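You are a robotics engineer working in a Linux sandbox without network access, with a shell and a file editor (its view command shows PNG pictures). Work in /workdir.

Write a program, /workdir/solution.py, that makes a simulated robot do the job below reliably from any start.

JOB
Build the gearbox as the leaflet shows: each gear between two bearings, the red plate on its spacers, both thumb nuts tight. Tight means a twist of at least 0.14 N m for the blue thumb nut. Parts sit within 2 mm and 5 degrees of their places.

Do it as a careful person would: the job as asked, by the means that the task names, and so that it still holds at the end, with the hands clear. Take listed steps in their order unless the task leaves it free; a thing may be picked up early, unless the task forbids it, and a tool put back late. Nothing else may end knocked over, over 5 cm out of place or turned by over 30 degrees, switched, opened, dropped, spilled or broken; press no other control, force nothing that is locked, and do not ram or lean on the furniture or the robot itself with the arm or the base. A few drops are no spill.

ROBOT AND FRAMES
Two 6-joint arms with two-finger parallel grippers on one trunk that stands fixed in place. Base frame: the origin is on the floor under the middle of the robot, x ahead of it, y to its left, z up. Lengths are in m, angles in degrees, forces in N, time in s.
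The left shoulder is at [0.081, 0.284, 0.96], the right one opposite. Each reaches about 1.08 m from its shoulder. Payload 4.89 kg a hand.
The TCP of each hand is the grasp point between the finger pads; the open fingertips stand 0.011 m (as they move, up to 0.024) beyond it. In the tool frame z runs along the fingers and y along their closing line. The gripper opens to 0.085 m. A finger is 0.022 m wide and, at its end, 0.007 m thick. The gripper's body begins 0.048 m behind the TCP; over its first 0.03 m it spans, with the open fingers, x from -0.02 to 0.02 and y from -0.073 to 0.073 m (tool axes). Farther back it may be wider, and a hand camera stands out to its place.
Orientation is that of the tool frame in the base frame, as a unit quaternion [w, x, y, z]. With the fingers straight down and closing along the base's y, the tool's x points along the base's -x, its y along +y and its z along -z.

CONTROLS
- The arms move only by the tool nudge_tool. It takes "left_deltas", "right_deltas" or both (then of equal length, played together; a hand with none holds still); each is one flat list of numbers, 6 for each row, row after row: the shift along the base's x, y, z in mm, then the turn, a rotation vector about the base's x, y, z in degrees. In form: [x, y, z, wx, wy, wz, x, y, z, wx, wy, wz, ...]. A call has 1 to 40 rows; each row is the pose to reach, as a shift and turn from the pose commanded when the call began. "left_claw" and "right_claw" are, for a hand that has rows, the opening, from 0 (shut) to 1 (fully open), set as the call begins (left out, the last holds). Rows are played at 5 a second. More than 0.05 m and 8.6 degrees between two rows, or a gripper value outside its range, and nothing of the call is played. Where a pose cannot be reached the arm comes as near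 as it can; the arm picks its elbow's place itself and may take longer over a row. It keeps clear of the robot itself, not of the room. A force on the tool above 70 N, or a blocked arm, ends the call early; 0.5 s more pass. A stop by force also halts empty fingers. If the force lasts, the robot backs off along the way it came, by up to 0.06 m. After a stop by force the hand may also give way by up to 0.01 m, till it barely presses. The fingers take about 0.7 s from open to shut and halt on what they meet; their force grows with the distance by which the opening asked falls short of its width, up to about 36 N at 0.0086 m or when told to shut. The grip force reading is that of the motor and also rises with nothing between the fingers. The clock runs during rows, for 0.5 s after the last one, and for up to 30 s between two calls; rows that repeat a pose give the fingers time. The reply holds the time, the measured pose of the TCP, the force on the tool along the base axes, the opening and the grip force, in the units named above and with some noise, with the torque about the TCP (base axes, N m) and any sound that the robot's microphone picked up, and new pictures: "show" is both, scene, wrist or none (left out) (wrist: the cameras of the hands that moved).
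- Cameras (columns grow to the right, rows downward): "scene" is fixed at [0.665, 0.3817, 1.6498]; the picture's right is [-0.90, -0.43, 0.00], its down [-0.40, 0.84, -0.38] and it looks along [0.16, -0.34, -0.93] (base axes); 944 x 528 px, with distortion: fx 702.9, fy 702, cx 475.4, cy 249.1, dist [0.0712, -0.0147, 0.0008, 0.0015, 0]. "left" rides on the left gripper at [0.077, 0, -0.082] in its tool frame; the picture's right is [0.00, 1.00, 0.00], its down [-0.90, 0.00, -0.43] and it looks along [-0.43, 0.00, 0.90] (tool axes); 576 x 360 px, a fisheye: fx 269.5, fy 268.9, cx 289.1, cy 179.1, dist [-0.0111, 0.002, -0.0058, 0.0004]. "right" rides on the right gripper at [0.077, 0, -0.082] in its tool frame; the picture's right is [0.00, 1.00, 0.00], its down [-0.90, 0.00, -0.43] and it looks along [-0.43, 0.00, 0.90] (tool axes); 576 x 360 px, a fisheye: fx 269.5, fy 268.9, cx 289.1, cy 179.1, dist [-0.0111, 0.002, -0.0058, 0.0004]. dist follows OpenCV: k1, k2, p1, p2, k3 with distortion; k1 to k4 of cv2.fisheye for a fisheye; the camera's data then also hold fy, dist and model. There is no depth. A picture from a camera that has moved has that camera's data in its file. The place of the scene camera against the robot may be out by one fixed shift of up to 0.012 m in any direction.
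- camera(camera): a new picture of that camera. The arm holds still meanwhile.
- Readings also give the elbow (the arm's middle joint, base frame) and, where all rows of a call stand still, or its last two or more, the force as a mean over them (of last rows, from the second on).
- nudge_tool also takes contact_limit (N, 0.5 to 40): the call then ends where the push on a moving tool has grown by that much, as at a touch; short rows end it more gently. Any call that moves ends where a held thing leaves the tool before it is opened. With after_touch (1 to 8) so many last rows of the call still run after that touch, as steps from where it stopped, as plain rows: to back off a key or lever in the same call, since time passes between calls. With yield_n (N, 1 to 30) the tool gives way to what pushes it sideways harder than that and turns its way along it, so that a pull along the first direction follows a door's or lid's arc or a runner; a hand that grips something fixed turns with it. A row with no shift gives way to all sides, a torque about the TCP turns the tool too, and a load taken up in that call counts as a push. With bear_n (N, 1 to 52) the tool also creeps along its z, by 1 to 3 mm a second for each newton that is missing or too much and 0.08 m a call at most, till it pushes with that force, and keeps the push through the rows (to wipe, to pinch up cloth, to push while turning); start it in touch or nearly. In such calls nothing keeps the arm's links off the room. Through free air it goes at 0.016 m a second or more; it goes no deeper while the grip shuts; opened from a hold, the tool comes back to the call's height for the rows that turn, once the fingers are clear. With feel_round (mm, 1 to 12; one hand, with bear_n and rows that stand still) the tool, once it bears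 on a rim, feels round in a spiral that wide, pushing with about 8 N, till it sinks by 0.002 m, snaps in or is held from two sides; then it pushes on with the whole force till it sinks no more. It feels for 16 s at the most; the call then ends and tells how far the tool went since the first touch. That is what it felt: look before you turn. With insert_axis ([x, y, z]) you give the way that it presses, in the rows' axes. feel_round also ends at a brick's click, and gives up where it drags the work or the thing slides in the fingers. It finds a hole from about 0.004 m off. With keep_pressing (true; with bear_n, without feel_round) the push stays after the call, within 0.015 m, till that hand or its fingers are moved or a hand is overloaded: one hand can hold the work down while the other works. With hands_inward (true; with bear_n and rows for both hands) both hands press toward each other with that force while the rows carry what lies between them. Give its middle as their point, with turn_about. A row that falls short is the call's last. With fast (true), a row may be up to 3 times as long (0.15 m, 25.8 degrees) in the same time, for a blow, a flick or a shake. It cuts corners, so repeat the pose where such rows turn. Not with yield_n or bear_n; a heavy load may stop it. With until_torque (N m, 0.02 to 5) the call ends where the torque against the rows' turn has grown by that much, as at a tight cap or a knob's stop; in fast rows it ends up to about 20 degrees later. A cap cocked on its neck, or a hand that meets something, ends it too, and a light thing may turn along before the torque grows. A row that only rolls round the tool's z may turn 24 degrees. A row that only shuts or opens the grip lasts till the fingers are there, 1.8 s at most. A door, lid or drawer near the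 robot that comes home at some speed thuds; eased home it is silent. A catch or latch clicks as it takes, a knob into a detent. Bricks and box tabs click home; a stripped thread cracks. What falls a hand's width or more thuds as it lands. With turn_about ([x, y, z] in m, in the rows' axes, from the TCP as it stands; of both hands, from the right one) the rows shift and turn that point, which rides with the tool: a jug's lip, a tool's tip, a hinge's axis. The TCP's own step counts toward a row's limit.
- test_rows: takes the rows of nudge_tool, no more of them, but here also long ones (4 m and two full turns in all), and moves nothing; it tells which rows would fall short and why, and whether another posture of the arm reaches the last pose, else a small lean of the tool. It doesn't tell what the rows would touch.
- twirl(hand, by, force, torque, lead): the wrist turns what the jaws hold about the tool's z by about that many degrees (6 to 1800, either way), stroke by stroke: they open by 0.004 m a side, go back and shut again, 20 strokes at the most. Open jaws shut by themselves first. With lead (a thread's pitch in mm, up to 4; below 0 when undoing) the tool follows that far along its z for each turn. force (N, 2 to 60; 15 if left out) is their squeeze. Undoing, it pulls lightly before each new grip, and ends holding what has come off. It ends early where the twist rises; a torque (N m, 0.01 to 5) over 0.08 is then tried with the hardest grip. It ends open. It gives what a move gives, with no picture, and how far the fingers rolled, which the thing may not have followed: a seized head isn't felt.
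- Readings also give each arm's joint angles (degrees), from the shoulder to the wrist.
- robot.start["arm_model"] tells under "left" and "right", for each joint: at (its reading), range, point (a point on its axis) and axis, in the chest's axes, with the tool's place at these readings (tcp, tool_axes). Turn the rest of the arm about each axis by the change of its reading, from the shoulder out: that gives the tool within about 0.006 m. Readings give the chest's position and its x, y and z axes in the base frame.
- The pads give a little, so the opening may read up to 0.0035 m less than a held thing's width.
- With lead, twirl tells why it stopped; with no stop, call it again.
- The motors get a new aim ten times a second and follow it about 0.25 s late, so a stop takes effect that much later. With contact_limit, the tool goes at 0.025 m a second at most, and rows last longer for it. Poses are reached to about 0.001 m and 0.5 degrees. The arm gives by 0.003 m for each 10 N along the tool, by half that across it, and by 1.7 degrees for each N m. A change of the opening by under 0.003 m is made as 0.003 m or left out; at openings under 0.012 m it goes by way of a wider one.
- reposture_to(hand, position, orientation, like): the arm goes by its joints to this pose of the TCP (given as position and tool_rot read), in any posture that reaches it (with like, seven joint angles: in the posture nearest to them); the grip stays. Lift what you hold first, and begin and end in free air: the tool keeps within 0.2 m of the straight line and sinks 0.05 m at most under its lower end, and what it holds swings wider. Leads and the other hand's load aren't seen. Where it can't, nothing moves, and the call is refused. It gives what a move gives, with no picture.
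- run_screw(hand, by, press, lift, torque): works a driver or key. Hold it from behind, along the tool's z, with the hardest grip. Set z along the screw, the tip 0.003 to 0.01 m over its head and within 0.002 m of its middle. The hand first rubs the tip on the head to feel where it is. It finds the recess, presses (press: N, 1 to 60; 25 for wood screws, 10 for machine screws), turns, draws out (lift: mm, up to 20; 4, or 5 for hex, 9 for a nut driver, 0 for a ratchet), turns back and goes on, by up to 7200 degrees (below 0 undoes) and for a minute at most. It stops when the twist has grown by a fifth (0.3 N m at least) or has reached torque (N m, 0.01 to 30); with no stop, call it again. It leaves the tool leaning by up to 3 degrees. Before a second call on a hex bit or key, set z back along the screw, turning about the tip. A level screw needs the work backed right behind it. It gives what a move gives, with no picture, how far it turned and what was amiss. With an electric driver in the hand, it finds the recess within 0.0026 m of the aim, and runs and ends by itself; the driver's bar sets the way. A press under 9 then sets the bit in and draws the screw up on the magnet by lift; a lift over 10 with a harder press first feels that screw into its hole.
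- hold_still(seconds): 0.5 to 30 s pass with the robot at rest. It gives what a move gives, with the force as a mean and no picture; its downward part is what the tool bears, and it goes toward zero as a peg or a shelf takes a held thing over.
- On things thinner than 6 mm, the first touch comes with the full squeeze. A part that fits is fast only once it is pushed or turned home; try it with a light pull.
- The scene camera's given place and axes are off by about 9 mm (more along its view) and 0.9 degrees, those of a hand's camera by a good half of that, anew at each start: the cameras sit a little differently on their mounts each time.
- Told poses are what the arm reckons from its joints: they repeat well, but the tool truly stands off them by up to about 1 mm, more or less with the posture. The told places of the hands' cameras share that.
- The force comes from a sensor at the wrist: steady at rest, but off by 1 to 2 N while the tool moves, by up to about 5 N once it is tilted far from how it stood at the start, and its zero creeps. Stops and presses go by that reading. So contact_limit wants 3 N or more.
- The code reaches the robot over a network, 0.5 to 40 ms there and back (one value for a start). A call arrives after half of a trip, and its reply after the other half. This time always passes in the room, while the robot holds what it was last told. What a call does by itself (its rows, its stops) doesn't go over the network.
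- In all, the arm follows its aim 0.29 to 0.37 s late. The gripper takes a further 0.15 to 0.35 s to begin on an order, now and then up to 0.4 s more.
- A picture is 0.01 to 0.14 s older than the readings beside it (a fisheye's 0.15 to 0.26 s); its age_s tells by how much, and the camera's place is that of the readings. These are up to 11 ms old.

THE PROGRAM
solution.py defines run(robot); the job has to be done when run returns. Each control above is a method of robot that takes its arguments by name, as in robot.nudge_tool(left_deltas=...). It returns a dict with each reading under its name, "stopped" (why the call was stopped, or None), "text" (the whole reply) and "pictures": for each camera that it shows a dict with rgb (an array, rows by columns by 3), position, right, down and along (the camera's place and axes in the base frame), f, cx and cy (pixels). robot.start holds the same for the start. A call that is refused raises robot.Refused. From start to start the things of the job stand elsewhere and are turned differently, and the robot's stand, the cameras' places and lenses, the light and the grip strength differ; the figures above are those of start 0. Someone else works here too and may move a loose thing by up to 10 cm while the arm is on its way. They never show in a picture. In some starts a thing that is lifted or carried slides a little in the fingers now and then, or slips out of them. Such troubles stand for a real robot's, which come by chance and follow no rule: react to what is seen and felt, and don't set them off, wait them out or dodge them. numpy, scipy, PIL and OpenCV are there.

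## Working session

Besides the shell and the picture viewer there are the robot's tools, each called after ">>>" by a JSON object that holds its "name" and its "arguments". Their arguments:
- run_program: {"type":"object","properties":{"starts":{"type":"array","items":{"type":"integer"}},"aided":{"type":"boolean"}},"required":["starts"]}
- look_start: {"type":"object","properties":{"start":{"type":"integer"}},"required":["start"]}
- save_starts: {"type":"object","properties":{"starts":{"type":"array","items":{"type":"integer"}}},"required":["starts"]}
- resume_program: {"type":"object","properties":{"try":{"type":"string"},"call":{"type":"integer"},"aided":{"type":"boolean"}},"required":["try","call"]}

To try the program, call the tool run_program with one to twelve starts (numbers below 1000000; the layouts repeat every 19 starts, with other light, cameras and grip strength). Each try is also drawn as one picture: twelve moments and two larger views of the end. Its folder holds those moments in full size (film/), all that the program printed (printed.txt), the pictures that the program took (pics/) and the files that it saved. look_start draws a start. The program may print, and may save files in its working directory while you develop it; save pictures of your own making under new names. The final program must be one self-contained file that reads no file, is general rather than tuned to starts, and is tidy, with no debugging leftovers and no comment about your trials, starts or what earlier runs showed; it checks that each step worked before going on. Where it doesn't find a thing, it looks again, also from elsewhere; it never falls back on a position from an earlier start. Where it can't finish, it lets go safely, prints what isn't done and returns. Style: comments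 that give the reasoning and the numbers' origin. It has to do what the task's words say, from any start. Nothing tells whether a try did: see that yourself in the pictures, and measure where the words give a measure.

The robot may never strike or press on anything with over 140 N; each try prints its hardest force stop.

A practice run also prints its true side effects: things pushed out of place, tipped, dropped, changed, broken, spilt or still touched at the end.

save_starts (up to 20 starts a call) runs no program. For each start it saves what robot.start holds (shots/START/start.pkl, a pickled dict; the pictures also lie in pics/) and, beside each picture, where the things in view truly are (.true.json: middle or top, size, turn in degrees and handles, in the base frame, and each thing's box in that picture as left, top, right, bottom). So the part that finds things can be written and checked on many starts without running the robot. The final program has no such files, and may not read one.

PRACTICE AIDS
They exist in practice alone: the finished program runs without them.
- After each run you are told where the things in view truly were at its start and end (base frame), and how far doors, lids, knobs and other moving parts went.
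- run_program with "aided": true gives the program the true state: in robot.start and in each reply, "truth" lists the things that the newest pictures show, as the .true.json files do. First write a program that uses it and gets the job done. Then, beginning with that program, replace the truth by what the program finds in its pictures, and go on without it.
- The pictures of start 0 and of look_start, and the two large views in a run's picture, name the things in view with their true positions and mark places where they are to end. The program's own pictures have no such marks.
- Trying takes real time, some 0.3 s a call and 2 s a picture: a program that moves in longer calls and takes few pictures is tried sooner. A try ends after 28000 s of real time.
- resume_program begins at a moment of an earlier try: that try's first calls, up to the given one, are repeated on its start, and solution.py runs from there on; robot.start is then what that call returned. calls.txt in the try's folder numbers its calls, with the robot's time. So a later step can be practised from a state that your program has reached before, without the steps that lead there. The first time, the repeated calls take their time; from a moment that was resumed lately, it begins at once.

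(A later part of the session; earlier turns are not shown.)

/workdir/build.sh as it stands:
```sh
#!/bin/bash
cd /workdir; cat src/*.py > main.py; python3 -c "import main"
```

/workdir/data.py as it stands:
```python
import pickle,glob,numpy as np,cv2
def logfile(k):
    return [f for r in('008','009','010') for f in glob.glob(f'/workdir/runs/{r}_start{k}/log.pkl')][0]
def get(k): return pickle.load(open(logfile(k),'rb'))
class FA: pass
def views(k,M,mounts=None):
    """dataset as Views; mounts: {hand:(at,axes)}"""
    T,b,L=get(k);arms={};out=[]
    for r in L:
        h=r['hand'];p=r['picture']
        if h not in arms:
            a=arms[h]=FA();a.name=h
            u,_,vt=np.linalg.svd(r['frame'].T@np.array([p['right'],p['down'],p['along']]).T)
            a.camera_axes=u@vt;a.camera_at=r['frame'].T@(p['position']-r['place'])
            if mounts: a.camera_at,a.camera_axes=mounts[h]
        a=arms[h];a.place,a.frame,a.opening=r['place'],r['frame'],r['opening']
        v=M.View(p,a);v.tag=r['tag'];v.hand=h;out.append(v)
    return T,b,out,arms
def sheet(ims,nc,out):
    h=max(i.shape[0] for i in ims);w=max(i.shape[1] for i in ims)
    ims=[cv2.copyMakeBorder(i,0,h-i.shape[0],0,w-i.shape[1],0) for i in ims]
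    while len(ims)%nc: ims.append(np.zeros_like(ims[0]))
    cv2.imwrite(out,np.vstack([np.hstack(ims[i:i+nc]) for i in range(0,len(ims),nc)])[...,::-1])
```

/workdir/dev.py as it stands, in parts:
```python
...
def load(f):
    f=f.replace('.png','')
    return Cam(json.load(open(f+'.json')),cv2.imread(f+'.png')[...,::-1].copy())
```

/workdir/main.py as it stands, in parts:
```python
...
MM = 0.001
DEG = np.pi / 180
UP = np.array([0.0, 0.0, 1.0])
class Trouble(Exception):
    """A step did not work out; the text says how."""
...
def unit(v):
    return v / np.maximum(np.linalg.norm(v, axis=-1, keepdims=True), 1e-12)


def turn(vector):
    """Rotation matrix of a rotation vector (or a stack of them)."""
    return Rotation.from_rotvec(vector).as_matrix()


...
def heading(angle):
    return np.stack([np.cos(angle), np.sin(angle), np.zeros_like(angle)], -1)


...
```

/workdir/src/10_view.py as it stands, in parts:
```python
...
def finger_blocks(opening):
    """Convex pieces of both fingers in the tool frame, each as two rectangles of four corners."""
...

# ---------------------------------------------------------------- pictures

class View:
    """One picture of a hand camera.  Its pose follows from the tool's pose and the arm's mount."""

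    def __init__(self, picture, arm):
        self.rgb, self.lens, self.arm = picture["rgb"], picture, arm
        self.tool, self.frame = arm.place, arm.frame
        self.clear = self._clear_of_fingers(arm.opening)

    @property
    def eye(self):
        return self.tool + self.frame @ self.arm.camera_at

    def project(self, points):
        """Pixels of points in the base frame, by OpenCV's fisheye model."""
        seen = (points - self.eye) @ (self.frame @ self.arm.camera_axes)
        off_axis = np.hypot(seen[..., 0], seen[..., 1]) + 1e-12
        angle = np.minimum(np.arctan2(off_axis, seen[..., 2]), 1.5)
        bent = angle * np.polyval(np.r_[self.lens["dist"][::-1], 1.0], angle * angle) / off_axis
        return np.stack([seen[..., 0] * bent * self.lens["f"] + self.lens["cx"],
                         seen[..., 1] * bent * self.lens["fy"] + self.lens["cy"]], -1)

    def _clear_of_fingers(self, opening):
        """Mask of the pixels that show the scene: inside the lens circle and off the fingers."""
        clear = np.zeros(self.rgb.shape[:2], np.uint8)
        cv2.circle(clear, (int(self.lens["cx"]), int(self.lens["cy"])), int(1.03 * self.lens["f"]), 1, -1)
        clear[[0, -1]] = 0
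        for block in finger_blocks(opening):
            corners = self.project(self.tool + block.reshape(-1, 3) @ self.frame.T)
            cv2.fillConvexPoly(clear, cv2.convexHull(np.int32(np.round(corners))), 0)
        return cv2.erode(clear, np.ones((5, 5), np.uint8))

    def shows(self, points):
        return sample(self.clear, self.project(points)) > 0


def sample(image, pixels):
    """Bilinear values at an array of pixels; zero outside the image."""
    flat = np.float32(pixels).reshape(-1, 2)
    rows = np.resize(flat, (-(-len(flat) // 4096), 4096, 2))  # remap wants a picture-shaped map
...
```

View /workdir/v/a.png

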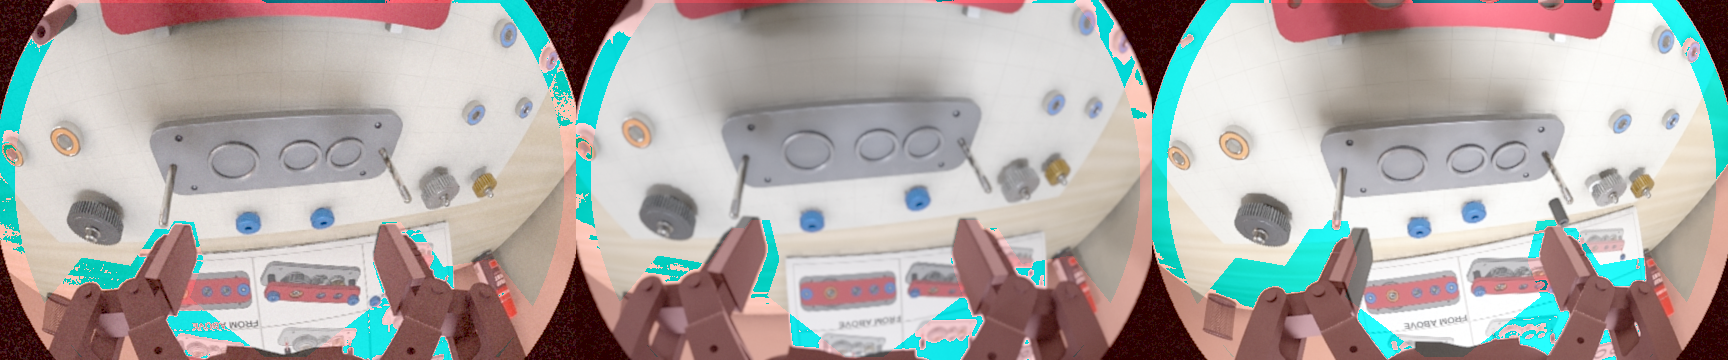

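```bash
cd /workdir; python3 - <<'E'
s=open('/workdir/src/10_view.py').read()
a=s.index('# ---------------------------------------------------------------- pictures')
s=s[:a]+'''# ---------------------------------------------------------------- pictures

# Cues that an edge can show in.  The first three have a sign: brighter, warmer (orange against
# blue) or redder on the outside.  ANY is an edge of either sign, as on shiny metal.
LIGHT, WARM, RED, ANY = range(4)


def sample(image, pixels):
    """Bilinear values at an array of pixels; zero outside the image."""
    flat = np.float32(pixels).reshape(-1, 2)
    rows = np.zeros((len(flat) // 1024 + 1, 1024, 2), np.float32)  # remap wants a picture's shape
    rows.reshape(-1, 2)[:len(flat)] = flat
    values = cv2.remap(image, rows, None, cv2.INTER_LINEAR).reshape(-1, *image.shape[2:])
    return values[:len(flat)].reshape(pixels.shape[:-1] + image.shape[2:])


def blur(image, sigma):
    return cv2.GaussianBlur(image, (0, 0), sigma)


def edge_fields(rgb, clear):
    """For each cue, the gradient over the strongest one nearby, so that faint edges in a
    shadow count like strong ones.  For ANY the angle is doubled, which drops the sign."""
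    red, green, blue = cv2.split(np.float32(rgb))
    grey = (red + green + blue) / 3
    level = blur(grey, 6) + 12
    fields = []
    for image in np.log(grey + 12), (red - blue) / level, (red - green) / level:
        dy, dx = np.gradient(blur(image, 0.7))
        size = np.hypot(dx, dy)
        grain = 2.5 * np.median(size[clear > 0]) + 0.004  # most of a picture is plain
        fields.append((dx + 1j * dy) * clear / (blur(cv2.dilate(size, np.ones((3, 3))), 1) + grain))
    fields.append(fields[LIGHT] ** 2 / (np.abs(fields[LIGHT]) + 0.05))
    return [np.float32(np.dstack([f.real, f.imag])) for f in fields]


class View:
    """One picture of a hand camera.  Its pose follows from the tool's pose and the arm's mount."""

    def __init__(self, picture, arm):
        self.rgb, self.lens, self.arm = picture["rgb"], picture, arm
        self.tool, self.frame = arm.place, arm.frame
        self.clear = self._clear_of_fingers(arm.opening)
        fields = np.vstack(edge_fields(self.rgb, self.clear))
        self.sharp, self.soft = np.int16(1000 * fields), np.int16(1000 * blur(fields, 1.3))

    @property
    def eye(self):
        return self.tool + self.frame @ self.arm.camera_at

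    def project(self, points):
        """Pixels of points in the base frame, by OpenCV's fisheye model."""
        seen = (points - self.eye) @ (self.frame @ self.arm.camera_axes)
        off_axis = np.hypot(seen[..., 0], seen[..., 1]) + 1e-12
        angle = np.minimum(np.arctan2(off_axis, seen[..., 2]), 1.5)
        bent = angle * np.polyval(np.r_[self.lens["dist"][::-1], 1.0], angle * angle) / off_axis
        return np.stack([seen[..., 0] * bent * self.lens["f"] + self.lens["cx"],
                         seen[..., 1] * bent * self.lens["fy"] + self.lens["cy"]], -1)

    def _clear_of_fingers(self, opening):
        """Mask of the pixels that show the scene: inside the lens circle and off the fingers."""
        clear = np.zeros(self.rgb.shape[:2], np.uint8)
        cv2.circle(clear, (int(self.lens["cx"]), int(self.lens["cy"])), int(1.05 * self.lens["f"]), 1, -1)
        for block in finger_blocks(opening):
            corners = self.project(self.tool + block.reshape(-1, 3) @ self.frame.T)
            cv2.fillConvexPoly(clear, cv2.convexHull(np.int32(np.round(corners))), 0)
        return cv2.erode(clear, np.ones((5, 5), np.uint8), borderValue=0)

    def shows(self, points):
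        return sample(self.clear, self.project(points)) > 0


# ---------------------------------------------------------------- fitting outlines

# An outline is an array with a row for each sample: point, tangent, outward, cue, weight.
POINT, TANGENT, OUTWARD, CUE, WEIGHT = slice(0, 3), slice(3, 6), slice(6, 9), 9, 10


def outline(points, tangents, outward, cue, weight=1.0):
    rows = np.empty((len(points), 11))
    rows[:, POINT], rows[:, TANGENT], rows[:, OUTWARD] = points, tangents, outward
    rows[:, CUE], rows[:, WEIGHT] = cue, weight
    return rows


def circle(centre, radius, cue, weight=1.0, count=24):
    out = heading(np.arange(count) * 2 * np.pi / count)
    return outline(centre + radius * out, np.cross(UP, out), out, cue, weight)


def rectangle(half, corner, z, cue, weight=1.0, step=0.004):
    """The straight sides of a rectangle with rounded corners."""
    sides = []
    for across, along in (0, 1), (1, 0):
        spots = np.linspace(-1, 1, int(2 * half[along] / step)) * (half[along] - corner)
        for out in np.eye(3)[across], -np.eye(3)[across]:
            points = half[across] * out + np.outer(spots, np.eye(3)[along]) + z * UP
            sides.append(outline(points, np.eye(3)[along], out, cue, weight))
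    return np.vstack(sides)


class Probe:
    """A thing's outline as it would appear in one view."""

    def __init__(self, view, kind, centre, frame):
        self.view, self.centre = view, centre
        rows = kind.edges((view.eye - centre) @ frame)
        self.points = centre + rows[:, POINT] @ frame.T
        # Across the edge as the camera sees it, pointing outward.
        across = unit(np.cross(rows[:, TANGENT] @ frame.T, self.points - view.eye))
        across *= np.where(np.sum(across * (rows[:, OUTWARD] @ frame.T), 1) < 0, -1, 1)[:, None]
        self.pixels = view.project(self.points)
        step = (view.project(self.points + 1e-4 * across) - self.pixels) / 1e-4
        self.normal, self.pull = unit(step), across * np.linalg.norm(step, axis=1, keepdims=True)
        angle = np.arctan2(step[:, 1], step[:, 0]) * np.where(rows[:, CUE] == ANY, 2, 1)
        self.expected = np.float32(heading(angle)[:, :2] * rows[:, WEIGHT, None] / 1000)
        self.layer = np.float32(rows[:, CUE] * len(view.clear))
        weights = np.abs(rows[:, WEIGHT])
        self.seen = weights @ (sample(view.clear, self.pixels) > 0)
        self.share = self.seen / weights.sum()

    def agreement(self, shifts, soft=False):
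        """How well each sample meets an edge of its sort, for stacks of pixel shifts."""
        pixels = np.float32(self.pixels) + np.float32(shifts)
        pixels[..., 1] = np.clip(pixels[..., 1], 0, len(self.view.clear) - 1) + self.layer
        found = sample(self.view.soft if soft else self.view.sharp, pixels)
        return found[..., 0] * self.expected[:, 0] + found[..., 1] * self.expected[:, 1]

    def equations(self, window):
        """Normal equations for the shift and turn that bring the samples onto nearby edges."""
        offsets = np.linspace(-2.5, 2.5, 15) * window
        votes = np.maximum(self.agreement(offsets[:, None, None] * self.normal), 0) ** 3
        votes *= np.exp(-0.5 * (offsets[:, None] / window) ** 2)
        slopes = np.c_[self.pull, np.cross(self.points - self.centre, self.pull)]
        weights = np.sqrt(votes.sum(0)) + 1e-9
        return (slopes.T * weights) @ slopes, slopes.T @ (offsets @ votes / weights)


def match(views, kind, centre, frame):
    """Mean agreement of the outline with the views: about 0.6 for a good fit, 0 for none."""
    probes = [Probe(view, kind, centre, frame) for view in views]
    return sum(p.agreement(np.zeros(2)).sum() for p in probes) / (sum(p.seen for p in probes) + 5)


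def refine(views, kind, centre, frame, freedoms, windows=(2.0, 2.0, 1.5, 1.5, 1.0, 1.0, 1.0)):
    """Draw an outline onto the edges.  freedoms: the shifts and turns allowed, as rows of six."""
    damping = np.diag([3e4] * 3 + [3.0] * 3)  # a few mm or a few tens of degrees weigh as one pixel
    for window in windows:
        parts = [Probe(view, kind, centre, frame).equations(window) for view in views]
        matrix, vector = damping + sum(m for m, _ in parts), sum(v for _, v in parts)
        step = np.linalg.solve(freedoms @ matrix @ freedoms.T, freedoms @ vector) @ freedoms
        centre, frame = centre + step[:3], turn(step[3:]) @ frame
    return centre, frame


FREE = np.eye(6)
SLIDING = FREE[[0, 1]]
LEVEL = FREE[[0, 1, 2, 5]]
FLAT = FREE[[0, 1, 5]]


def search_flat(views, kind, around, half, yaws, pitch):
    """Best place and yaw of a flat outline at around's height, by correlation in plan view."""
    rows = kind.edges(UP)
    rim = int(np.abs(rows[:, :2]).max() * 1.42 / pitch) + 1
    xs, ys = (pitch * np.arange(-int(h / pitch) - rim, int(h / pitch) + rim + 1) for h in half)
    grid = around + np.stack(np.meshgrid(xs, ys, [0.0]), -1)[:, :, 0]
    fields = 0
    for view in views:
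        pixels = view.project(grid)
        fields = fields + np.array(edge_fields(sample(view.rgb, pixels), sample(view.clear, pixels)))
    best = (-np.inf,)
    cues = rows[:, CUE].astype(int)
    planes = np.array([blur(f, 1.2) for f in fields]).transpose(0, 3, 1, 2).copy()
    for yaw in yaws:
        frame = turn(yaw * UP)
        cells = rim + np.int32(np.round(rows[:, POINT] @ frame.T / pitch))
        angles = (np.arctan2(rows[:, 7], rows[:, 6]) + yaw) * np.where(cues == ANY, 2, 1)
        total = np.zeros((len(ys) - 2 * rim, len(xs) - 2 * rim), np.float32)
        for (x, y, _), cue, expected in zip(cells, cues, heading(angles) * rows[:, WEIGHT, None]):
            for plane, factor in zip(planes[cue], expected):
                total += np.float32(factor) * plane[y:y + total.shape[0], x:x + total.shape[1]]
        y, x = np.unravel_index(total.argmax(), total.shape)
        if total[y, x] > best[0]:
            best = total[y, x], grid[y + rim, x + rim], frame
    return best[1:]


'''
open('/workdir/src/10_view.py','w').write(s)
E
cat > src/20_kit.py <<'E'
# ---------------------------------------------------------------- the kit (sizes measured on the parts)

class Flat:
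    """A plate-like thing.  Its frame lies in the middle of its top face, y along its length."""

    def __init__(self, name, *edges):
        self.name, self.rows = name, np.vstack(edges)

    def edges(self, eye):
        return self.rows


def mm(*values):
    return MM * np.array(values, float)


BOARD_TOP = 0.748  # first guess; the calibration measures it
BOARD_HALF, BOARD_THICKNESS = mm(150, 280), 8 * MM
BOARD = Flat("board", rectangle(BOARD_HALF, 0.005, 0, WARM, step=0.012))

BASE_HALF, BASE_THICKNESS = mm(33, 88), 8 * MM
SHAFTS = {"small": 45.75 * MM, "medium": 12.9 * MM, "large": -32.5 * MM}  # along the base plate
POSTS, POST_HEIGHT = (-76 * MM, 76 * MM), 49 * MM
SCREWS = [circle(mm(x, y, 0.5), 2.6 * MM, LIGHT, count=16) for x in (-24, 24) for y in (-66, 66)]
RIMS = [circle([0, y, 3 * MM], (17 if size == "large" else 14) * MM, ANY) for size, y in SHAFTS.items()]
BARE_BASE = Flat("base plate", rectangle(BASE_HALF, 0.012, 0, ANY), *SCREWS, *RIMS)
BASE = Flat("base plate", *SCREWS)

PLATE = Flat("red plate", rectangle(mm(22, 88), 0.012, 0, RED, -1),
             *[circle([0, y, 0], (14 if size == "large" else 11) * MM, RED) for size, y in SHAFTS.items()])


E
./build.sh; cat > t_flat.py <<'E'
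import data,main as M,numpy as np,cv2,time
from main import *
for k in range(19):
    T,b,V,arms=data.views(k,M);t0=time.time()
    v=[V[0]]
    c,f=search_flat(v,BOARD,np.array([0.8,0,0.748]),(0.15,0.25),np.arange(-30,31,1.5)*DEG,0.003)
    c,f=refine(v,BOARD,c,f,FLAT)
    out=[(c-b,f,match(v,BOARD,c,f))];t1=time.time()
    for kind,z,o in((BARE_BASE,.008,.035),(PLATE,.017,-.085)):
        c2,f2=search_flat(v,kind,c+z*UP,(0.17,0.25),np.arange(0,360,4)*DEG,0.002)
        c2,f2=refine(v,kind,c2,f2,FLAT)
        out.append((c2-b-[o,0,0],f2,match(v,kind,c2,f2)))
    print(k,' | '.join('%5.1f %5.1f %6.1f  %.2f'%(d[0]/MM,d[1]/MM,np.degrees(np.arctan2(f[1,0],f[0,0])),s) for d,f,s in out),'%.1f %.1f'%(t1-t0,time.time()-t1))
E
python3 t_flat.py
```

```text
0  -9.7 -22.1   -0.9  0.36 | -14.0  -9.8    1.1  0.32 |  -8.7 -11.0    0.0  0.66 0.1 1.2
1  -0.0  -5.9   -0.2  0.51 |  -1.0  -4.9    0.2  0.57 |  -0.4  -4.3   -0.0  0.73 0.1 1.3
2   4.1  -1.8   -0.2  0.43 |   8.4  -3.0    0.1  0.46 |   5.3  -1.9   -0.2  0.76 0.1 1.2
3   0.1   0.8   -0.3  0.54 |   1.7  -0.0   -0.3  0.56 |  -0.0   0.7   -0.3  0.77 0.1 1.2
4  -0.6  -6.7   -0.5  0.57 |  -1.4  -6.8   -0.2  0.58 |  -0.9  -6.0   -0.2  0.75 0.1 1.2
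5  -0.1   3.1   -0.7  0.43 |  -1.8  -1.2   -0.6  0.49 |   0.4  -0.3   -0.5  0.72 0.1 1.2
6  -2.9  -2.6   -0.3  0.60 |  -1.2  -4.3   -0.2  0.58 |  -2.4  -3.8   -0.1  0.77 0.1 1.1
7  -6.8  -0.6    0.4  0.58 |  -5.5  -1.2    0.7  0.57 |  -6.1  -2.4    0.7  0.76 0.1 1.1
8  -5.8  -1.9   -0.4  0.58 |  -6.3  -2.8    0.0  0.50 |  -5.2  -2.3   -0.1  0.75 0.1 1.2
9  -8.1  -2.3   -0.1  0.60 |  -7.8  -2.2    0.1  0.55 |  -7.5  -2.5    0.1  0.77 0.1 1.2
10   4.4   2.0    0.2  0.36 |  -0.6   6.8    0.3  0.35 |   2.3   6.8    0.5  0.60 0.1 1.2
11  -9.4  -0.9   -0.3  0.64 | -10.6  -2.6    0.6  0.41 |  -9.2  -2.1   -0.3  0.78 0.1 1.2
12   1.7  16.9   -0.1  0.33 |   7.1   8.7    0.4  0.39 |   3.4   7.4    0.4  0.71 0.1 1.1
13   3.3  -0.8   -0.9  0.39 |   0.4  -6.8    0.3  0.43 |   4.2  -5.9   -0.3  0.71 0.1 1.2
14  -4.7   7.2   -0.2  0.64 |  -4.5   5.1    0.1  0.52 |  -4.3   5.2   -0.2  0.77 0.1 1.1
15  -4.4 -13.5    0.3  0.34 |  -2.7  -3.6    0.2  0.38 |   2.5  -3.4   -0.1  0.64 0.1 1.2
16  -5.6  11.5    0.4  0.33 |  -5.2   1.1    0.1  0.31 |  -0.1  -0.3   -0.1  0.62 0.1 1.1
17  -4.5  -2.4   -0.0  0.55 |  -4.5  -0.8    0.1  0.50 |  -3.2  -1.1    0.0  0.76 0.1 1.1
18   2.4   9.9   -0.3  0.33 |  -0.3   3.1    0.3  0.43 |   2.7   3.2    0.1  0.68 0.1 1.1
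```

```bash
cd /workdir; cat > src/25_cal.py <<'E'
def calibrate(arm, views, centre, frame):
    """Find how the camera really sits on the hand, from the base plate's four screws as seen
    from several sides.  Returns the base plate's pose."""
    yaw = np.arctan2(frame[1, 0], frame[0, 0])
    sightings = []
    for view in views:
        pose = search_flat([view], BARE_BASE, centre, (0.03, 0.03), yaw + np.arange(-4, 5) * DEG, 1 * MM)
        middle, axes = refine([view], BARE_BASE, *pose, FREE, windows=(3, 3, 2, 2, 1.5, 1))
        for spot in SCREW_SPOTS:
            pose = refine([view], SCREW, middle + axes @ spot, axes, SLIDING)
            if match([view], SCREW, *pose) > 0.25:
                sightings.append((view, spot, view.project(pose[0])))
    told_at, told_axes = arm.camera_at, arm.camera_axes

    def misses(x):
        arm.camera_at, arm.camera_axes = told_at + x[:3] * MM, told_axes @ turn(x[3:6] * DEG)
        middle, axes = centre + x[6:9] * MM, turn((yaw + x[9] * DEG) * UP)
        errors = [view.project(middle + axes @ spot) - pixel for view, spot, pixel in sightings]
        return np.r_[np.ravel(errors), x[:3] / 30, x[3:6] / 3]  # the told mount, as a weak prior

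    x = least_squares(misses, np.zeros(10), loss="soft_l1", f_scale=0.4).x
    good = np.linalg.norm(misses(x)[:-6].reshape(-1, 2), axis=1) < 1.2
    calibrate.dbg = x, misses(x)[:-6], good.sum()
    if good.sum() < 3 * len(views):
        arm.camera_at, arm.camera_axes = told_at, told_axes
        raise Trouble("the base plate's screws were not seen well enough")
    return centre + x[6:9] * MM, turn((yaw + x[9] * DEG) * UP)


E
python3 - <<'E'
s=open('/workdir/src/20_kit.py').read()
s=s.replace('''SCREWS = [circle(mm(x, y, 0.5), 2.6 * MM, LIGHT, count=16) for x in (-24, 24) for y in (-66, 66)]
''','''SCREW_SPOTS = [mm(x, y, 0.5) for x in (-24, 24) for y in (-66, 66)]
SCREW = Flat("screw", circle(np.zeros(3), 2.6 * MM, LIGHT))
SCREWS = [circle(spot, 2.6 * MM, LIGHT, count=16) for spot in SCREW_SPOTS]
''')
open('/workdir/src/20_kit.py','w').write(s)
E
./build.sh; cat > t_cal.py <<'E'
import data,main as M,numpy as np,cv2,time,pickle
from main import *
out={}
for k in range(19):
    T,b,V,arms=data.views(k,M);t0=time.time();out[k]={}
    for h in('right','left'):
        vs=[v for v in V if v.hand==h and v.tag=='cal']
        c0=b+[0.035,0,0.008]+np.random.randn(3)*[0.006,0.006,0]
        try: c,f=calibrate(arms[h],vs,c0,np.eye(3))
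        except Trouble as e: print(e)
        x,r,n=calibrate.dbg
        d=(c-b-[0.035,0,0])/MM;d[2]=c[2]/MM-756
        print(k,h[0],n,'rms %.2f'%r.std(),'mount',np.round(x[:6],1),'base',np.round(d,2),'yaw %.2f'%np.degrees(np.arctan2(f[1,0],f[0,0])))
        out[k][h]=(arms[h].camera_at,arms[h].camera_axes);out[k][h+'_base']=(c,f)
pickle.dump(out,open('mounts.pkl','wb'));print(time.time()-t0)
E
python3 t_cal.py
```

```text
0 r 10 rms 0.14 mount [-3.5  4.5 -9.  -0.3  0.4  0.2] base [ 0.58 -0.29  0.19] yaw -0.14
0 l 12 rms 0.19 mount [ 0.6  3.7  3.1 -0.1 -0.1  0. ] base [ 0.04  0.04 -0.15] yaw 0.12
1 r 12 rms 0.11 mount [-0.7  0.3 -2.1  0.3  0.5  0.1] base [-0.04  0.46 -1.18] yaw -0.04
1 l 12 rms 0.11 mount [-1.7  0.2  3.  -0.  -0.   0.1] base [0.04 0.02 0.42] yaw 0.29
2 r 12 rms 0.18 mount [ 1.3 -0.3  6.1  0.4  0.5 -0.2] base [-0.07  0.07  1.32] yaw 0.01
2 l 12 rms 0.16 mount [ 6.   5.  -1.9  0.6  0.7 -0.3] base [0.08 0.5  0.66] yaw -0.01
3 r 12 rms 0.14 mount [-0.7  0.6  3.9 -0.  -0.3 -0.3] base [ 0.24 -0.87  0.22] yaw -0.09
3 l 12 rms 0.12 mount [-4.6  0.9  4.1  0.3  0.3  0. ] base [-0.14 -0.17  0.09] yaw -0.31
4 r 12 rms 0.10 mount [-1.7  5.1 -2.   0.4  0.2 -0.1] base [-1.06  0.85 -1.21] yaw -0.18
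4 l 12 rms 0.14 mount [ 3.2  2.4 -0.3  0.1  0.5 -0.2] base [-0.06  0.63 -0.58] yaw 0.37
5 r 12 rms 0.11 mount [ 2.7  2.3 -6.1  0.  -0.4 -0.2] base [ 0.08 -0.27 -0.16] yaw -0.55
5 l 12 rms 0.20 mount [-0.6  2.4  8.   0.5  0.   0.4] base [ 0.1  -1.1   1.56] yaw -0.20
6 r 12 rms 0.14 mount [-3.4  3.7  3.7  0.1  0.1 -0. ] base [ 0.04  0.14 -0.55] yaw -0.11
6 l 12 rms 0.12 mount [ 4.2 -1.4 -4.6  0.1  0.1  0.1] base [ 0.08  0.37 -1.32] yaw -0.32
7 r 12 rms 0.20 mount [-3.5  3.2  4.  -0.4 -0.2  0.6] base [ 0.1   0.15 -0.96] yaw -0.03
7 l 12 rms 0.14 mount [ 4.   6.6 -2.8  0.2  0.  -0.1] base [-0.3  -0.91 -0.21] yaw 0.13
8 r 12 rms 0.17 mount [-4.1  2.1 -0.9 -0.1  0.1  0.1] base [-0.41  0.92 -0.21] yaw -0.13
8 l 12 rms 0.13 mount [-4.  -2.6  2.9  0.   0.4 -0.2] base [-0.3  -0.15 -0.56] yaw 0.22
9 r 12 rms 0.15 mount [-4.7  2.2 -0.7 -0.3  0.1  0.3] base [ 0.08 -0.11  0.12] yaw -0.18
9 l 12 rms 0.13 mount [ 0.4 -0.6 -1.7  0.2  0.3 -0.2] base [0.02 0.07 0.17] yaw -0.15
10 r 12 rms 0.15 mount [ 5.8 -5.5 -7.3 -0.2 -0.7  0.2] base [ 0.5  -0.32 -0.75] yaw -0.34
10 l 12 rms 0.12 mount [-3.8 -2.7  6.5 -0.1 -0.1  0.2] base [ 0.13  0.11 -0.58] yaw -0.02
11 r 12 rms 0.18 mount [-5.9  2.   1.  -0.2  0.2 -0.2] base [-0.57  0.6  -0.57] yaw 0.08
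11 l 12 rms 0.09 mount [-0.6  2.6  4.5 -0.6  0.3  0.2] base [-0.24  0.46 -1.19] yaw 0.30
12 r 10 rms 0.06 mount [ 2.1 -6.  10.9  0.  -0.1  0.1] base [-0.25  0.14 -0.18] yaw 0.26
12 l 12 rms 0.19 mount [-0.9 -2.7  6.1  0.6  0.2 -0.2] base [-0.51 -0.27 -0.39] yaw 0.06
13 r 12 rms 0.13 mount [ 5.3  0.1 -7.9  0.   0.4  0. ] base [ 0.49 -0.1   0.69] yaw -0.16
13 l 12 rms 0.10 mount [ 0.8 -0.7 -2.8  0.2 -0.1  0.4] base [ 0.44 -0.22 -0.09] yaw 0.10
14 r 12 rms 0.17 mount [-2.2 -3.1  0.7 -0.2 -0.1 -0.5] base [ 0.3   0.41 -0.16] yaw 0.41
14 l 12 rms 0.18 mount [-5.4 -5.9  2.1  0.1  0.5  0.1] base [ 0.04  0.42 -0.64] yaw -0.08
15 r 11 rms 0.11 mount [  3.8  -1.8 -11.1   0.2   0.4  -0.5] base [-0.43  1.02 -1.42] yaw 0.38
15 l 12 rms 0.16 mount [3.4 0.9 2.4 0.3 0.  0. ] base [-0.11 -0.27 -1.12] yaw -0.67
the base plate's screws were not seen well enough
16 r 2 rms 0.92 mount [ 0.8 -1.3 -8.8 -0.1 -0.1  1.8] base [-0.11 99.73 -1.12] yaw -0.67
16 l 12 rms 0.17 mount [ 1.8  1.5  2.4 -0.   0.4 -0.2] base [ 0.04  0.1  -1.46] yaw 0.53
17 r 12 rms 0.13 mount [ 1.2  0.4 -0.1 -0.7  0.   0.1] base [-0.15  0.25 -0.21] yaw -0.03
17 l 12 rms 0.14 mount [-2.1 -2.7 -3.6 -0.6  0.2 -0.1] base [ 0.21  1.02 -0.83] yaw -0.02
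18 r 12 rms 0.09 mount [ 3.7 -3.2 -9.4  0.2 -0.5  0.2] base [-0.08  0.15  0.69] yaw -0.33
18 l 12 rms 0.09 mount [ 3.1  3.4  8.8 -0.  -0.  -0.2] base [-0.1  -0.   -0.56] yaw -0.14
0.39441537857055664
```

```bash
cd /workdir; python3 - <<'E'
s=open('/workdir/src/25_cal.py').read()
s=s.replace('''        pose = search_flat([view], BARE_BASE, centre, (0.03, 0.03), yaw + np.arange(-4, 5) * DEG, 1 * MM)
        middle, axes = refine([view], BARE_BASE, *pose, FREE, windows=(3, 3, 2, 2, 1.5, 1))
''','''        poses = [search_flat([view], BARE_BASE, centre + rise * UP, (0.03, 0.03),
                             yaw + np.arange(-3, 4) * DEG, 1 * MM) for rise in mm(-16, -8, 0, 8, 16)]
        poses = [refine([view], BARE_BASE, *pose, FREE, (3, 3, 2, 2, 1.5, 1)) for pose in poses]
        middle, axes = max(poses, key=lambda pose: match([view], BARE_BASE, *pose))
''')
open('/workdir/src/25_cal.py','w').write(s)
E
./build.sh; python3 t_cal.py | awk '$3!=12 || NR>37'
cat > t_avg.py <<'E'
import data,main as M,numpy as np,cv2,time,pickle
from main import *
MT=pickle.load(open('mounts.pkl','rb'))
names=['small sealed','large sealed','blue thumb','spacer','small gear','medium gear','large gear']
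H={'small sealed':(4,-4),'large sealed':(4,-4),'blue thumb':(7,-7),'spacer':(14,-14),'small gear':(6,9,16),'medium gear':(6,9,16),'large gear':(6,9,16)}
acc={}
for k in range(19):
    T,b,V,arms=data.views(k,M,MT[k])
    for v in V:
        if not isinstance(v.tag,tuple): continue
        t=[t for t in T if t['name']==v.tag[0] and list(t['centre'])==list(v.tag[1])][0]
        nm=[n for n in names if n in t['name']][0]
        if t['tilt'] or (t['yaw']!=-90 and nm!='spacer'): continue
        c=np.array(t['centre'])+MT[k][v.hand+'_base'][0]-b-[.035,0,.008]
        u=unit((v.eye-c)*[1,1,0]);w=np.cross(UP,u)
        half=32 if nm=='large gear' else 20
        g=np.linspace(-half,half,321)*MM
        for h in H[nm]:
            P=c+h*MM*UP+g[:,None,None]*-u+g[None,:,None]*w
            im=np.float32(sample(v.rgb,v.project(P)));im/=im.mean()
            acc.setdefault((nm,h),[]).append(im)
ims=[]
for key,a in acc.items(): acc[key]=np.mean(a,0)
for nm in names:
    for h in H[nm]:
        im=np.uint8(np.clip(acc[nm,h]*130,0,255));half=32 if nm=='large gear' else 20
        for r in range(5,half,5):
            for s in(-1,1):
                p=int(160+s*r*160/half);im[158:163,p]=255;im[p,158:163]=255
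        cv2.putText(im,f'{nm} {h}',(3,14),0,.5,(255,255,0));ims.append(im)
data.sheet(ims,6,'v/a.png')
E
python3 t_avg.py
```

```text
18 l 12 rms 0.09 mount [ 3.2  3.4  8.8 -0.1 -0.  -0.2] base [-0.1  -0.   -0.55] yaw -0.16
1.3147778511047363
```

View /workdir/v/a.png

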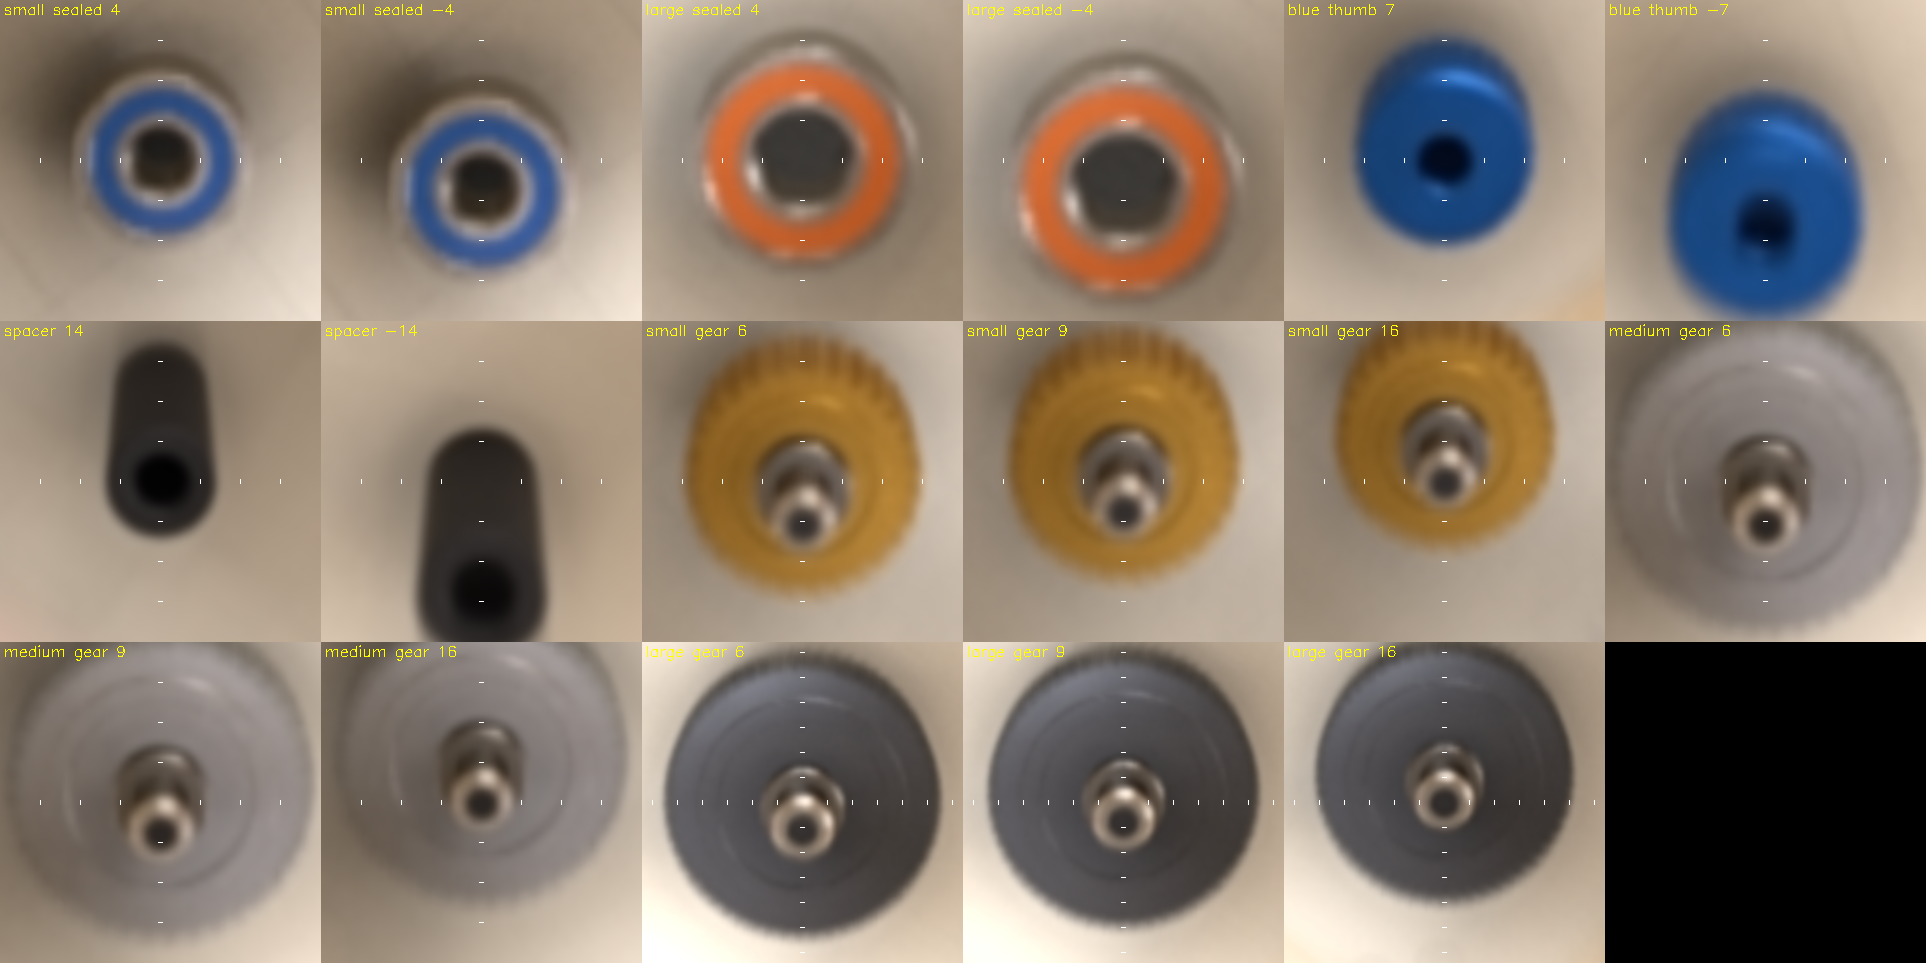

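```bash
cd /workdir; cat >> src/20_kit.py <<'E'
class Round:
    """A turned part, the same from both ends.  Its frame lies in its middle, z along its axis.

    body: radius and half height of the cylinder that is gripped; stub: the same for a shaft.
    rim: the radius, cue and weight of the body's silhouette.
    rings: circles seen on the end that faces the camera: radius, height, cue, weight.
    """

    def __init__(self, name, body, rim, rings, stub=None):
        self.name, self.toothed = name, stub is not None
        self.radius, self.half = mm(*body)
        self.stub, self.length = mm(*(stub or body))
        self.rim = rim[0] * MM, rim[1], rim[2]
        self.rings = [circle(h * MM * UP, r * MM, cue, weight, max(12, int(2.5 * r)))
                      for r, h, cue, weight in rings]

    def edges(self, eye):
        radius, cue, weight = self.rim
        end = np.array([1, 1, 1 if eye[2] > 0 else -1])
        eye = eye * end
        count = int(2.5 * radius / MM)
        rows = []
        for face in 1, -1:  # a face's edge is silhouette where just one of face and wall is seen
            ring = circle(face * self.half * UP, radius, cue, weight, count)
            rows.append(ring[(ring[:, OUTWARD] @ eye > radius) != (face * eye[2] > self.half)])
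        aside, bearing = np.hypot(*eye[:2]), np.arctan2(eye[1], eye[0])
        slant = np.arctan2(aside, eye[2])
        lines = int(self.half * np.sin(slant) / (1.25 * MM))
        if aside > radius and lines:
            for out in heading(bearing + np.arccos(radius / aside) * np.array([-1, 1])):
                heights = ((np.arange(lines) + 0.5) / lines * 2 - 1) * self.half
                rows.append(outline(radius * out + np.outer(heights, UP), UP, out, cue, weight))
        if slant < 70 * DEG:
            rows += self.rings
        if self.toothed:  # teeth are edges that run square to a ring, so they count negative
            teeth = circle(self.half * UP, radius - 0.7 * MM, ANY, -0.6, count)
            rows.append(teeth)
            if slant > 20 * DEG:
                front = teeth[teeth[:, OUTWARD] @ eye > 0.7 * aside]
                rows += [front - np.eye(11)[2] * self.half * depth for depth in (0.7, 1.4)]
        rows = np.vstack(rows)
        rows[:, :9] *= np.tile(end, 3)
        return rows

    def rest_height(self, axis):
        """Height of the middle over a level surface that the part touches."""
        upright, lying = abs(axis[2]), np.hypot(axis[0], axis[1])
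        return max(self.half * upright + self.radius * lying, self.length * upright + self.stub * lying)


SMALL_BEARING = Round("small bearing", (11, 4), (11, ANY, 0.3),
                      [(9.2, 4, WARM, 1), (5.7, 4, WARM, -1)])
LARGE_BEARING = Round("large bearing", (14, 4), (14, ANY, 0.3),
                      [(12.3, 4, WARM, -1), (7.6, 4, WARM, 1)])
SMALL_GEAR = Round("small gear", (13.5, 6), (14.4, WARM, -1), [(2.2, 16, LIGHT, 1)], stub=(4, 16))
MEDIUM_GEAR = Round("medium gear", (18.5, 6), (19.3, ANY, 0.7),
                    [(2.2, 16, LIGHT, 1.5), (3.9, 16, LIGHT, -1)], stub=(4, 16))
LARGE_GEAR = Round("large gear", (26.5, 6), (27.4, LIGHT, 1),
                   [(3.5, 16, LIGHT, 1), (5.9, 16, LIGHT, -1)], stub=(6, 16))
SPACER = Round("spacer", (7, 14), (6.8, LIGHT, 1), [(3.3, 14, LIGHT, 0.7)])
NUT = Round("thumb nut", (11, 7), (11, WARM, 1), [(3.3, 7, LIGHT, 1)])


E
./build.sh; cat >> data.py <<'E'
def kind_of(M,name):
    return {'small sealed bearing':M.SMALL_BEARING,'large sealed bearing':M.LARGE_BEARING,'small gear':M.SMALL_GEAR,'medium gear':M.MEDIUM_GEAR,'large gear':M.LARGE_GEAR,'spacer sleeve':M.SPACER,'blue thumb nut':M.NUT}.get(name)
def draw(M,v,kind,c,f,half=45,size=200):
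    p=M.Probe(v,kind,c,f);u=v.project(c)
    im=cv2.getRectSubPix(v.rgb,(2*half,2*half),(float(u[0]),float(u[1])));s=size/2/half
    im=np.uint8(255*(cv2.resize(im,(size,size),interpolation=cv2.INTER_CUBIC)/255.)**0.7)
    for q,a in zip(p.pixels,p.agreement(np.zeros(2))):
        x,y=(q-u+half)*s-0.5
        cv2.circle(im,(int(x*16),int(y*16)),14,(0,255,0) if a>0.25 else (255,0,0),-1,cv2.LINE_AA,4)
    return im
E
cat > t_rad.py <<'E'
import data,main as M,numpy as np,cv2,time,pickle
from main import *
MT=pickle.load(open('mounts.pkl','rb'))
R={};E={}
for k in range(19):
    T,b,V,arms=data.views(k,M,MT[k])
    for v in V:
        if not isinstance(v.tag,tuple): continue
        t=[t for t in T if t['name']==v.tag[0] and list(t['centre'])==list(v.tag[1])][0]
        kind=data.kind_of(M,t['name'])
        if t['tilt']: continue
        c0=np.array(t['centre'])+MT[k][v.hand+'_base'][0]-b-[.035,0,.008]
        c,f=refine([v],kind,c0,np.eye(3),SLIDING)
        u=unit((v.eye-c)*[1,1,0]);w=np.cross(UP,u)
        E.setdefault(kind.name,[]).append(((c-c0)@u/MM,(c-c0)@w/MM,match([v],kind,c,f),t['yaw']==-90))
        rows=kind.edges(v.eye-c);p=Probe(v,kind,c,f)
        off=np.linspace(-3,3,25);a=p.agreement(off[:,None,None]*p.normal)/np.abs(rows[:,WEIGHT])
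        mmpp=MM*np.linalg.norm(p.pull,axis=1).mean()
        for r,a1 in zip(rows,a.T):
            z=round(r[2]/MM,1) if abs(r[5])<.5 else 'side'
            if z!='side' and r[WEIGHT]==-0.6 and abs(r[2]-kind.half)>1e-5: z='wall'
            R.setdefault((kind.name,round(np.hypot(r[0],r[1])/MM,1),z,int(r[CUE])),[]).append(np.interp(np.linspace(-1.5,1.5,31),off/mmpp,a1))
for n,e in E.items():
    e=np.array(e);g=e[e[:,3]>0] if n!='spacer' else e
    print(n,len(e),'bias',g[:,:2].mean(0).round(2),'sd',g[:,:2].std(0).round(2),'max',np.abs(g[:,:2]).max(0).round(2),'match %.2f min %.2f'%(e[:,2].mean(),e[:,2].min()))
for key,a in R.items():
    a=np.mean(a,0);print(key,'peak at %+.1f: %.2f'%(a.argmax()*.1-1.5,a.max()),a[::5].round(2))
E
python3 t_rad.py
```

```text
thumb nut 38 bias [-0.23  0.05] sd [0.27 0.21] max [0.72 0.49] match 0.63 min 0.58
spacer 72 bias [-0.06  0.08] sd [0.34 0.24] max [0.86 0.73] match 0.73 min 0.62
large bearing 19 bias [-0.04  0.03] sd [0.27 0.12] max [0.68 0.26] match 0.73 min 0.69
large gear 32 bias [ 0.25 -0.04] sd [0.3  0.22] max [0.78 0.66] match 0.34 min 0.29
medium gear 38 bias [-0.01  0.06] sd [0.23 0.22] max [0.55 0.61] match 0.20 min 0.12
small bearing 19 bias [0.06 0.14] sd [0.22 0.24] max [0.45 0.57] match 0.71 min 0.67
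small gear 34 bias [-0.1   0.07] sd [0.31 0.26] max [0.77 0.58] match 0.44 min 0.37
('thumb nut', np.float64(11.0), np.float64(7.0), 1) peak at -0.6: 0.90 [0.73 0.86 0.9  0.82 0.65 0.46 0.28]
('thumb nut', np.float64(11.0), np.float64(-7.0), 1) peak at -1.5: 0.81 [0.81 0.73 0.59 0.43 0.29 0.18 0.11]
('thumb nut', np.float64(11.0), 'side', 1) peak at -0.2: 0.88 [0.66 0.78 0.87 0.87 0.78 0.63 0.46]
('thumb nut', np.float64(3.3), np.float64(7.0), 0) peak at -0.3: 0.80 [0.36 0.62 0.79 0.77 0.57 0.31 0.12]
('spacer', np.float64(6.8), np.float64(14.0), 0) peak at -0.1: 0.87 [0.15 0.44 0.77 0.87 0.69 0.4  0.18]
('spacer', np.float64(6.8), np.float64(-14.0), 0) peak at -0.2: 0.87 [0.23 0.55 0.82 0.84 0.61 0.34 0.17]
('spacer', np.float64(6.8), 'side', 0) peak at -0.1: 0.85 [0.28 0.54 0.78 0.85 0.69 0.43 0.21]
('spacer', np.float64(3.3), np.float64(14.0), 0) peak at -0.2: 0.81 [0.25 0.52 0.76 0.81 0.63 0.36 0.17]
('large bearing', np.float64(14.0), np.float64(4.0), 3) peak at -0.1: 0.32 [0.18 0.25 0.31 0.32 0.28 0.19 0.09]
('large bearing', np.float64(14.0), np.float64(-4.0), 3) peak at +0.0: 0.51 [0.24 0.28 0.42 0.51 0.4  0.22 0.1 ]
('large bearing', np.float64(14.0), 'side', 3) peak at -1.4: 0.24 [0.24 0.22 0.04 0.07 0.2  0.19 0.07]
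('large bearing', np.float64(12.3), np.float64(4.0), 1) peak at -0.5: 0.93 [0.62 0.84 0.93 0.86 0.68 0.46 0.27]
('large bearing', np.float64(7.6), np.float64(4.0), 1) peak at +0.2: 0.93 [0.43 0.59 0.78 0.91 0.91 0.74 0.45]
('large gear', np.float64(27.4), np.float64(6.0), 0) peak at +0.0: 0.73 [0.28 0.49 0.67 0.73 0.65 0.46 0.26]
('large gear', np.float64(27.4), np.float64(-6.0), 0) peak at -0.3: 0.66 [0.32 0.52 0.64 0.64 0.52 0.35 0.25]
('large gear', np.float64(27.4), 'side', 0) peak at +0.4: 0.82 [-0.19  0.04  0.4   0.74  0.82  0.62  0.34]
('large gear', np.float64(3.5), np.float64(16.0), 0) peak at -0.7: 0.77 [ 0.52  0.73  0.76  0.62  0.38  0.09 -0.27]
('large gear', np.float64(5.9), np.float64(16.0), 0) peak at +0.0: 0.70 [-0.19  0.18  0.54  0.7   0.55  0.26  0.02]
('large gear', np.float64(26.7), np.float64(6.0), 3) peak at -1.5: -0.07 [-0.07 -0.16 -0.22 -0.28 -0.34 -0.37 -0.33]
('large gear', np.float64(26.7), 'wall', 3) peak at -0.8: 0.05 [ 0.    0.04  0.04 -0.03 -0.14 -0.27 -0.35]
('medium gear', np.float64(19.3), np.float64(6.0), 3) peak at +0.3: 0.22 [0.09 0.13 0.16 0.2  0.21 0.15 0.06]
('medium gear', np.float64(19.3), np.float64(-6.0), 3) peak at +0.3: 0.20 [-0.04  0.01  0.1   0.18  0.2   0.15  0.12]
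('medium gear', np.float64(19.3), 'side', 3) peak at +1.0: 0.24 [ 0.07  0.01 -0.03  0.01  0.16  0.24  0.17]
('medium gear', np.float64(2.2), np.float64(16.0), 0) peak at -0.5: 0.79 [ 0.33  0.63  0.79  0.68  0.33 -0.09 -0.4 ]
('medium gear', np.float64(3.9), np.float64(16.0), 0) peak at +0.1: 0.45 [-0.55 -0.16  0.24  0.45  0.37  0.14 -0.05]
('medium gear', np.float64(18.6), np.float64(6.0), 3) peak at -1.5: -0.00 [-0.   -0.08 -0.1  -0.09 -0.09 -0.12 -0.11]
('medium gear', np.float64(18.6), 'wall', 3) peak at -0.3: 0.07 [ 0.01  0.05  0.07  0.07  0.06  0.02 -0.04]
('small bearing', np.float64(11.0), np.float64(4.0), 3) peak at -1.5: 0.43 [0.43 0.4  0.34 0.29 0.21 0.1  0.02]
('small bearing', np.float64(11.0), np.float64(-4.0), 3) peak at -0.2: 0.38 [0.25 0.23 0.34 0.37 0.28 0.17 0.13]
('small bearing', np.float64(11.0), 'side', 3) peak at +0.2: 0.24 [ 0.14  0.07  0.15  0.23  0.22  0.11 -0.  ]
('small bearing', np.float64(9.2), np.float64(4.0), 1) peak at -0.3: 0.91 [0.27 0.68 0.89 0.89 0.73 0.52 0.31]
('small bearing', np.float64(5.7), np.float64(4.0), 1) peak at +0.1: 0.91 [0.25 0.52 0.76 0.9  0.85 0.56 0.09]
('small gear', np.float64(14.4), np.float64(6.0), 1) peak at -0.3: 0.84 [0.67 0.78 0.84 0.82 0.72 0.57 0.39]
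('small gear', np.float64(14.4), np.float64(-6.0), 1) peak at -0.3: 0.82 [0.67 0.76 0.82 0.8  0.7  0.54 0.37]
('small gear', np.float64(14.4), 'side', 1) peak at +0.2: 0.88 [0.53 0.64 0.78 0.87 0.86 0.73 0.53]
('small gear', np.float64(2.2), np.float64(16.0), 0) peak at -0.5: 0.77 [ 0.32  0.61  0.77  0.64  0.29 -0.1  -0.38]
('small gear', np.float64(13.7), np.float64(6.0), 3) peak at -1.5: -0.04 [-0.04 -0.08 -0.1  -0.11 -0.15 -0.18 -0.16]
('small gear', np.float64(13.7), 'wall', 3) peak at -0.6: 0.14 [ 0.08  0.13  0.14  0.12  0.05 -0.05 -0.14]
```

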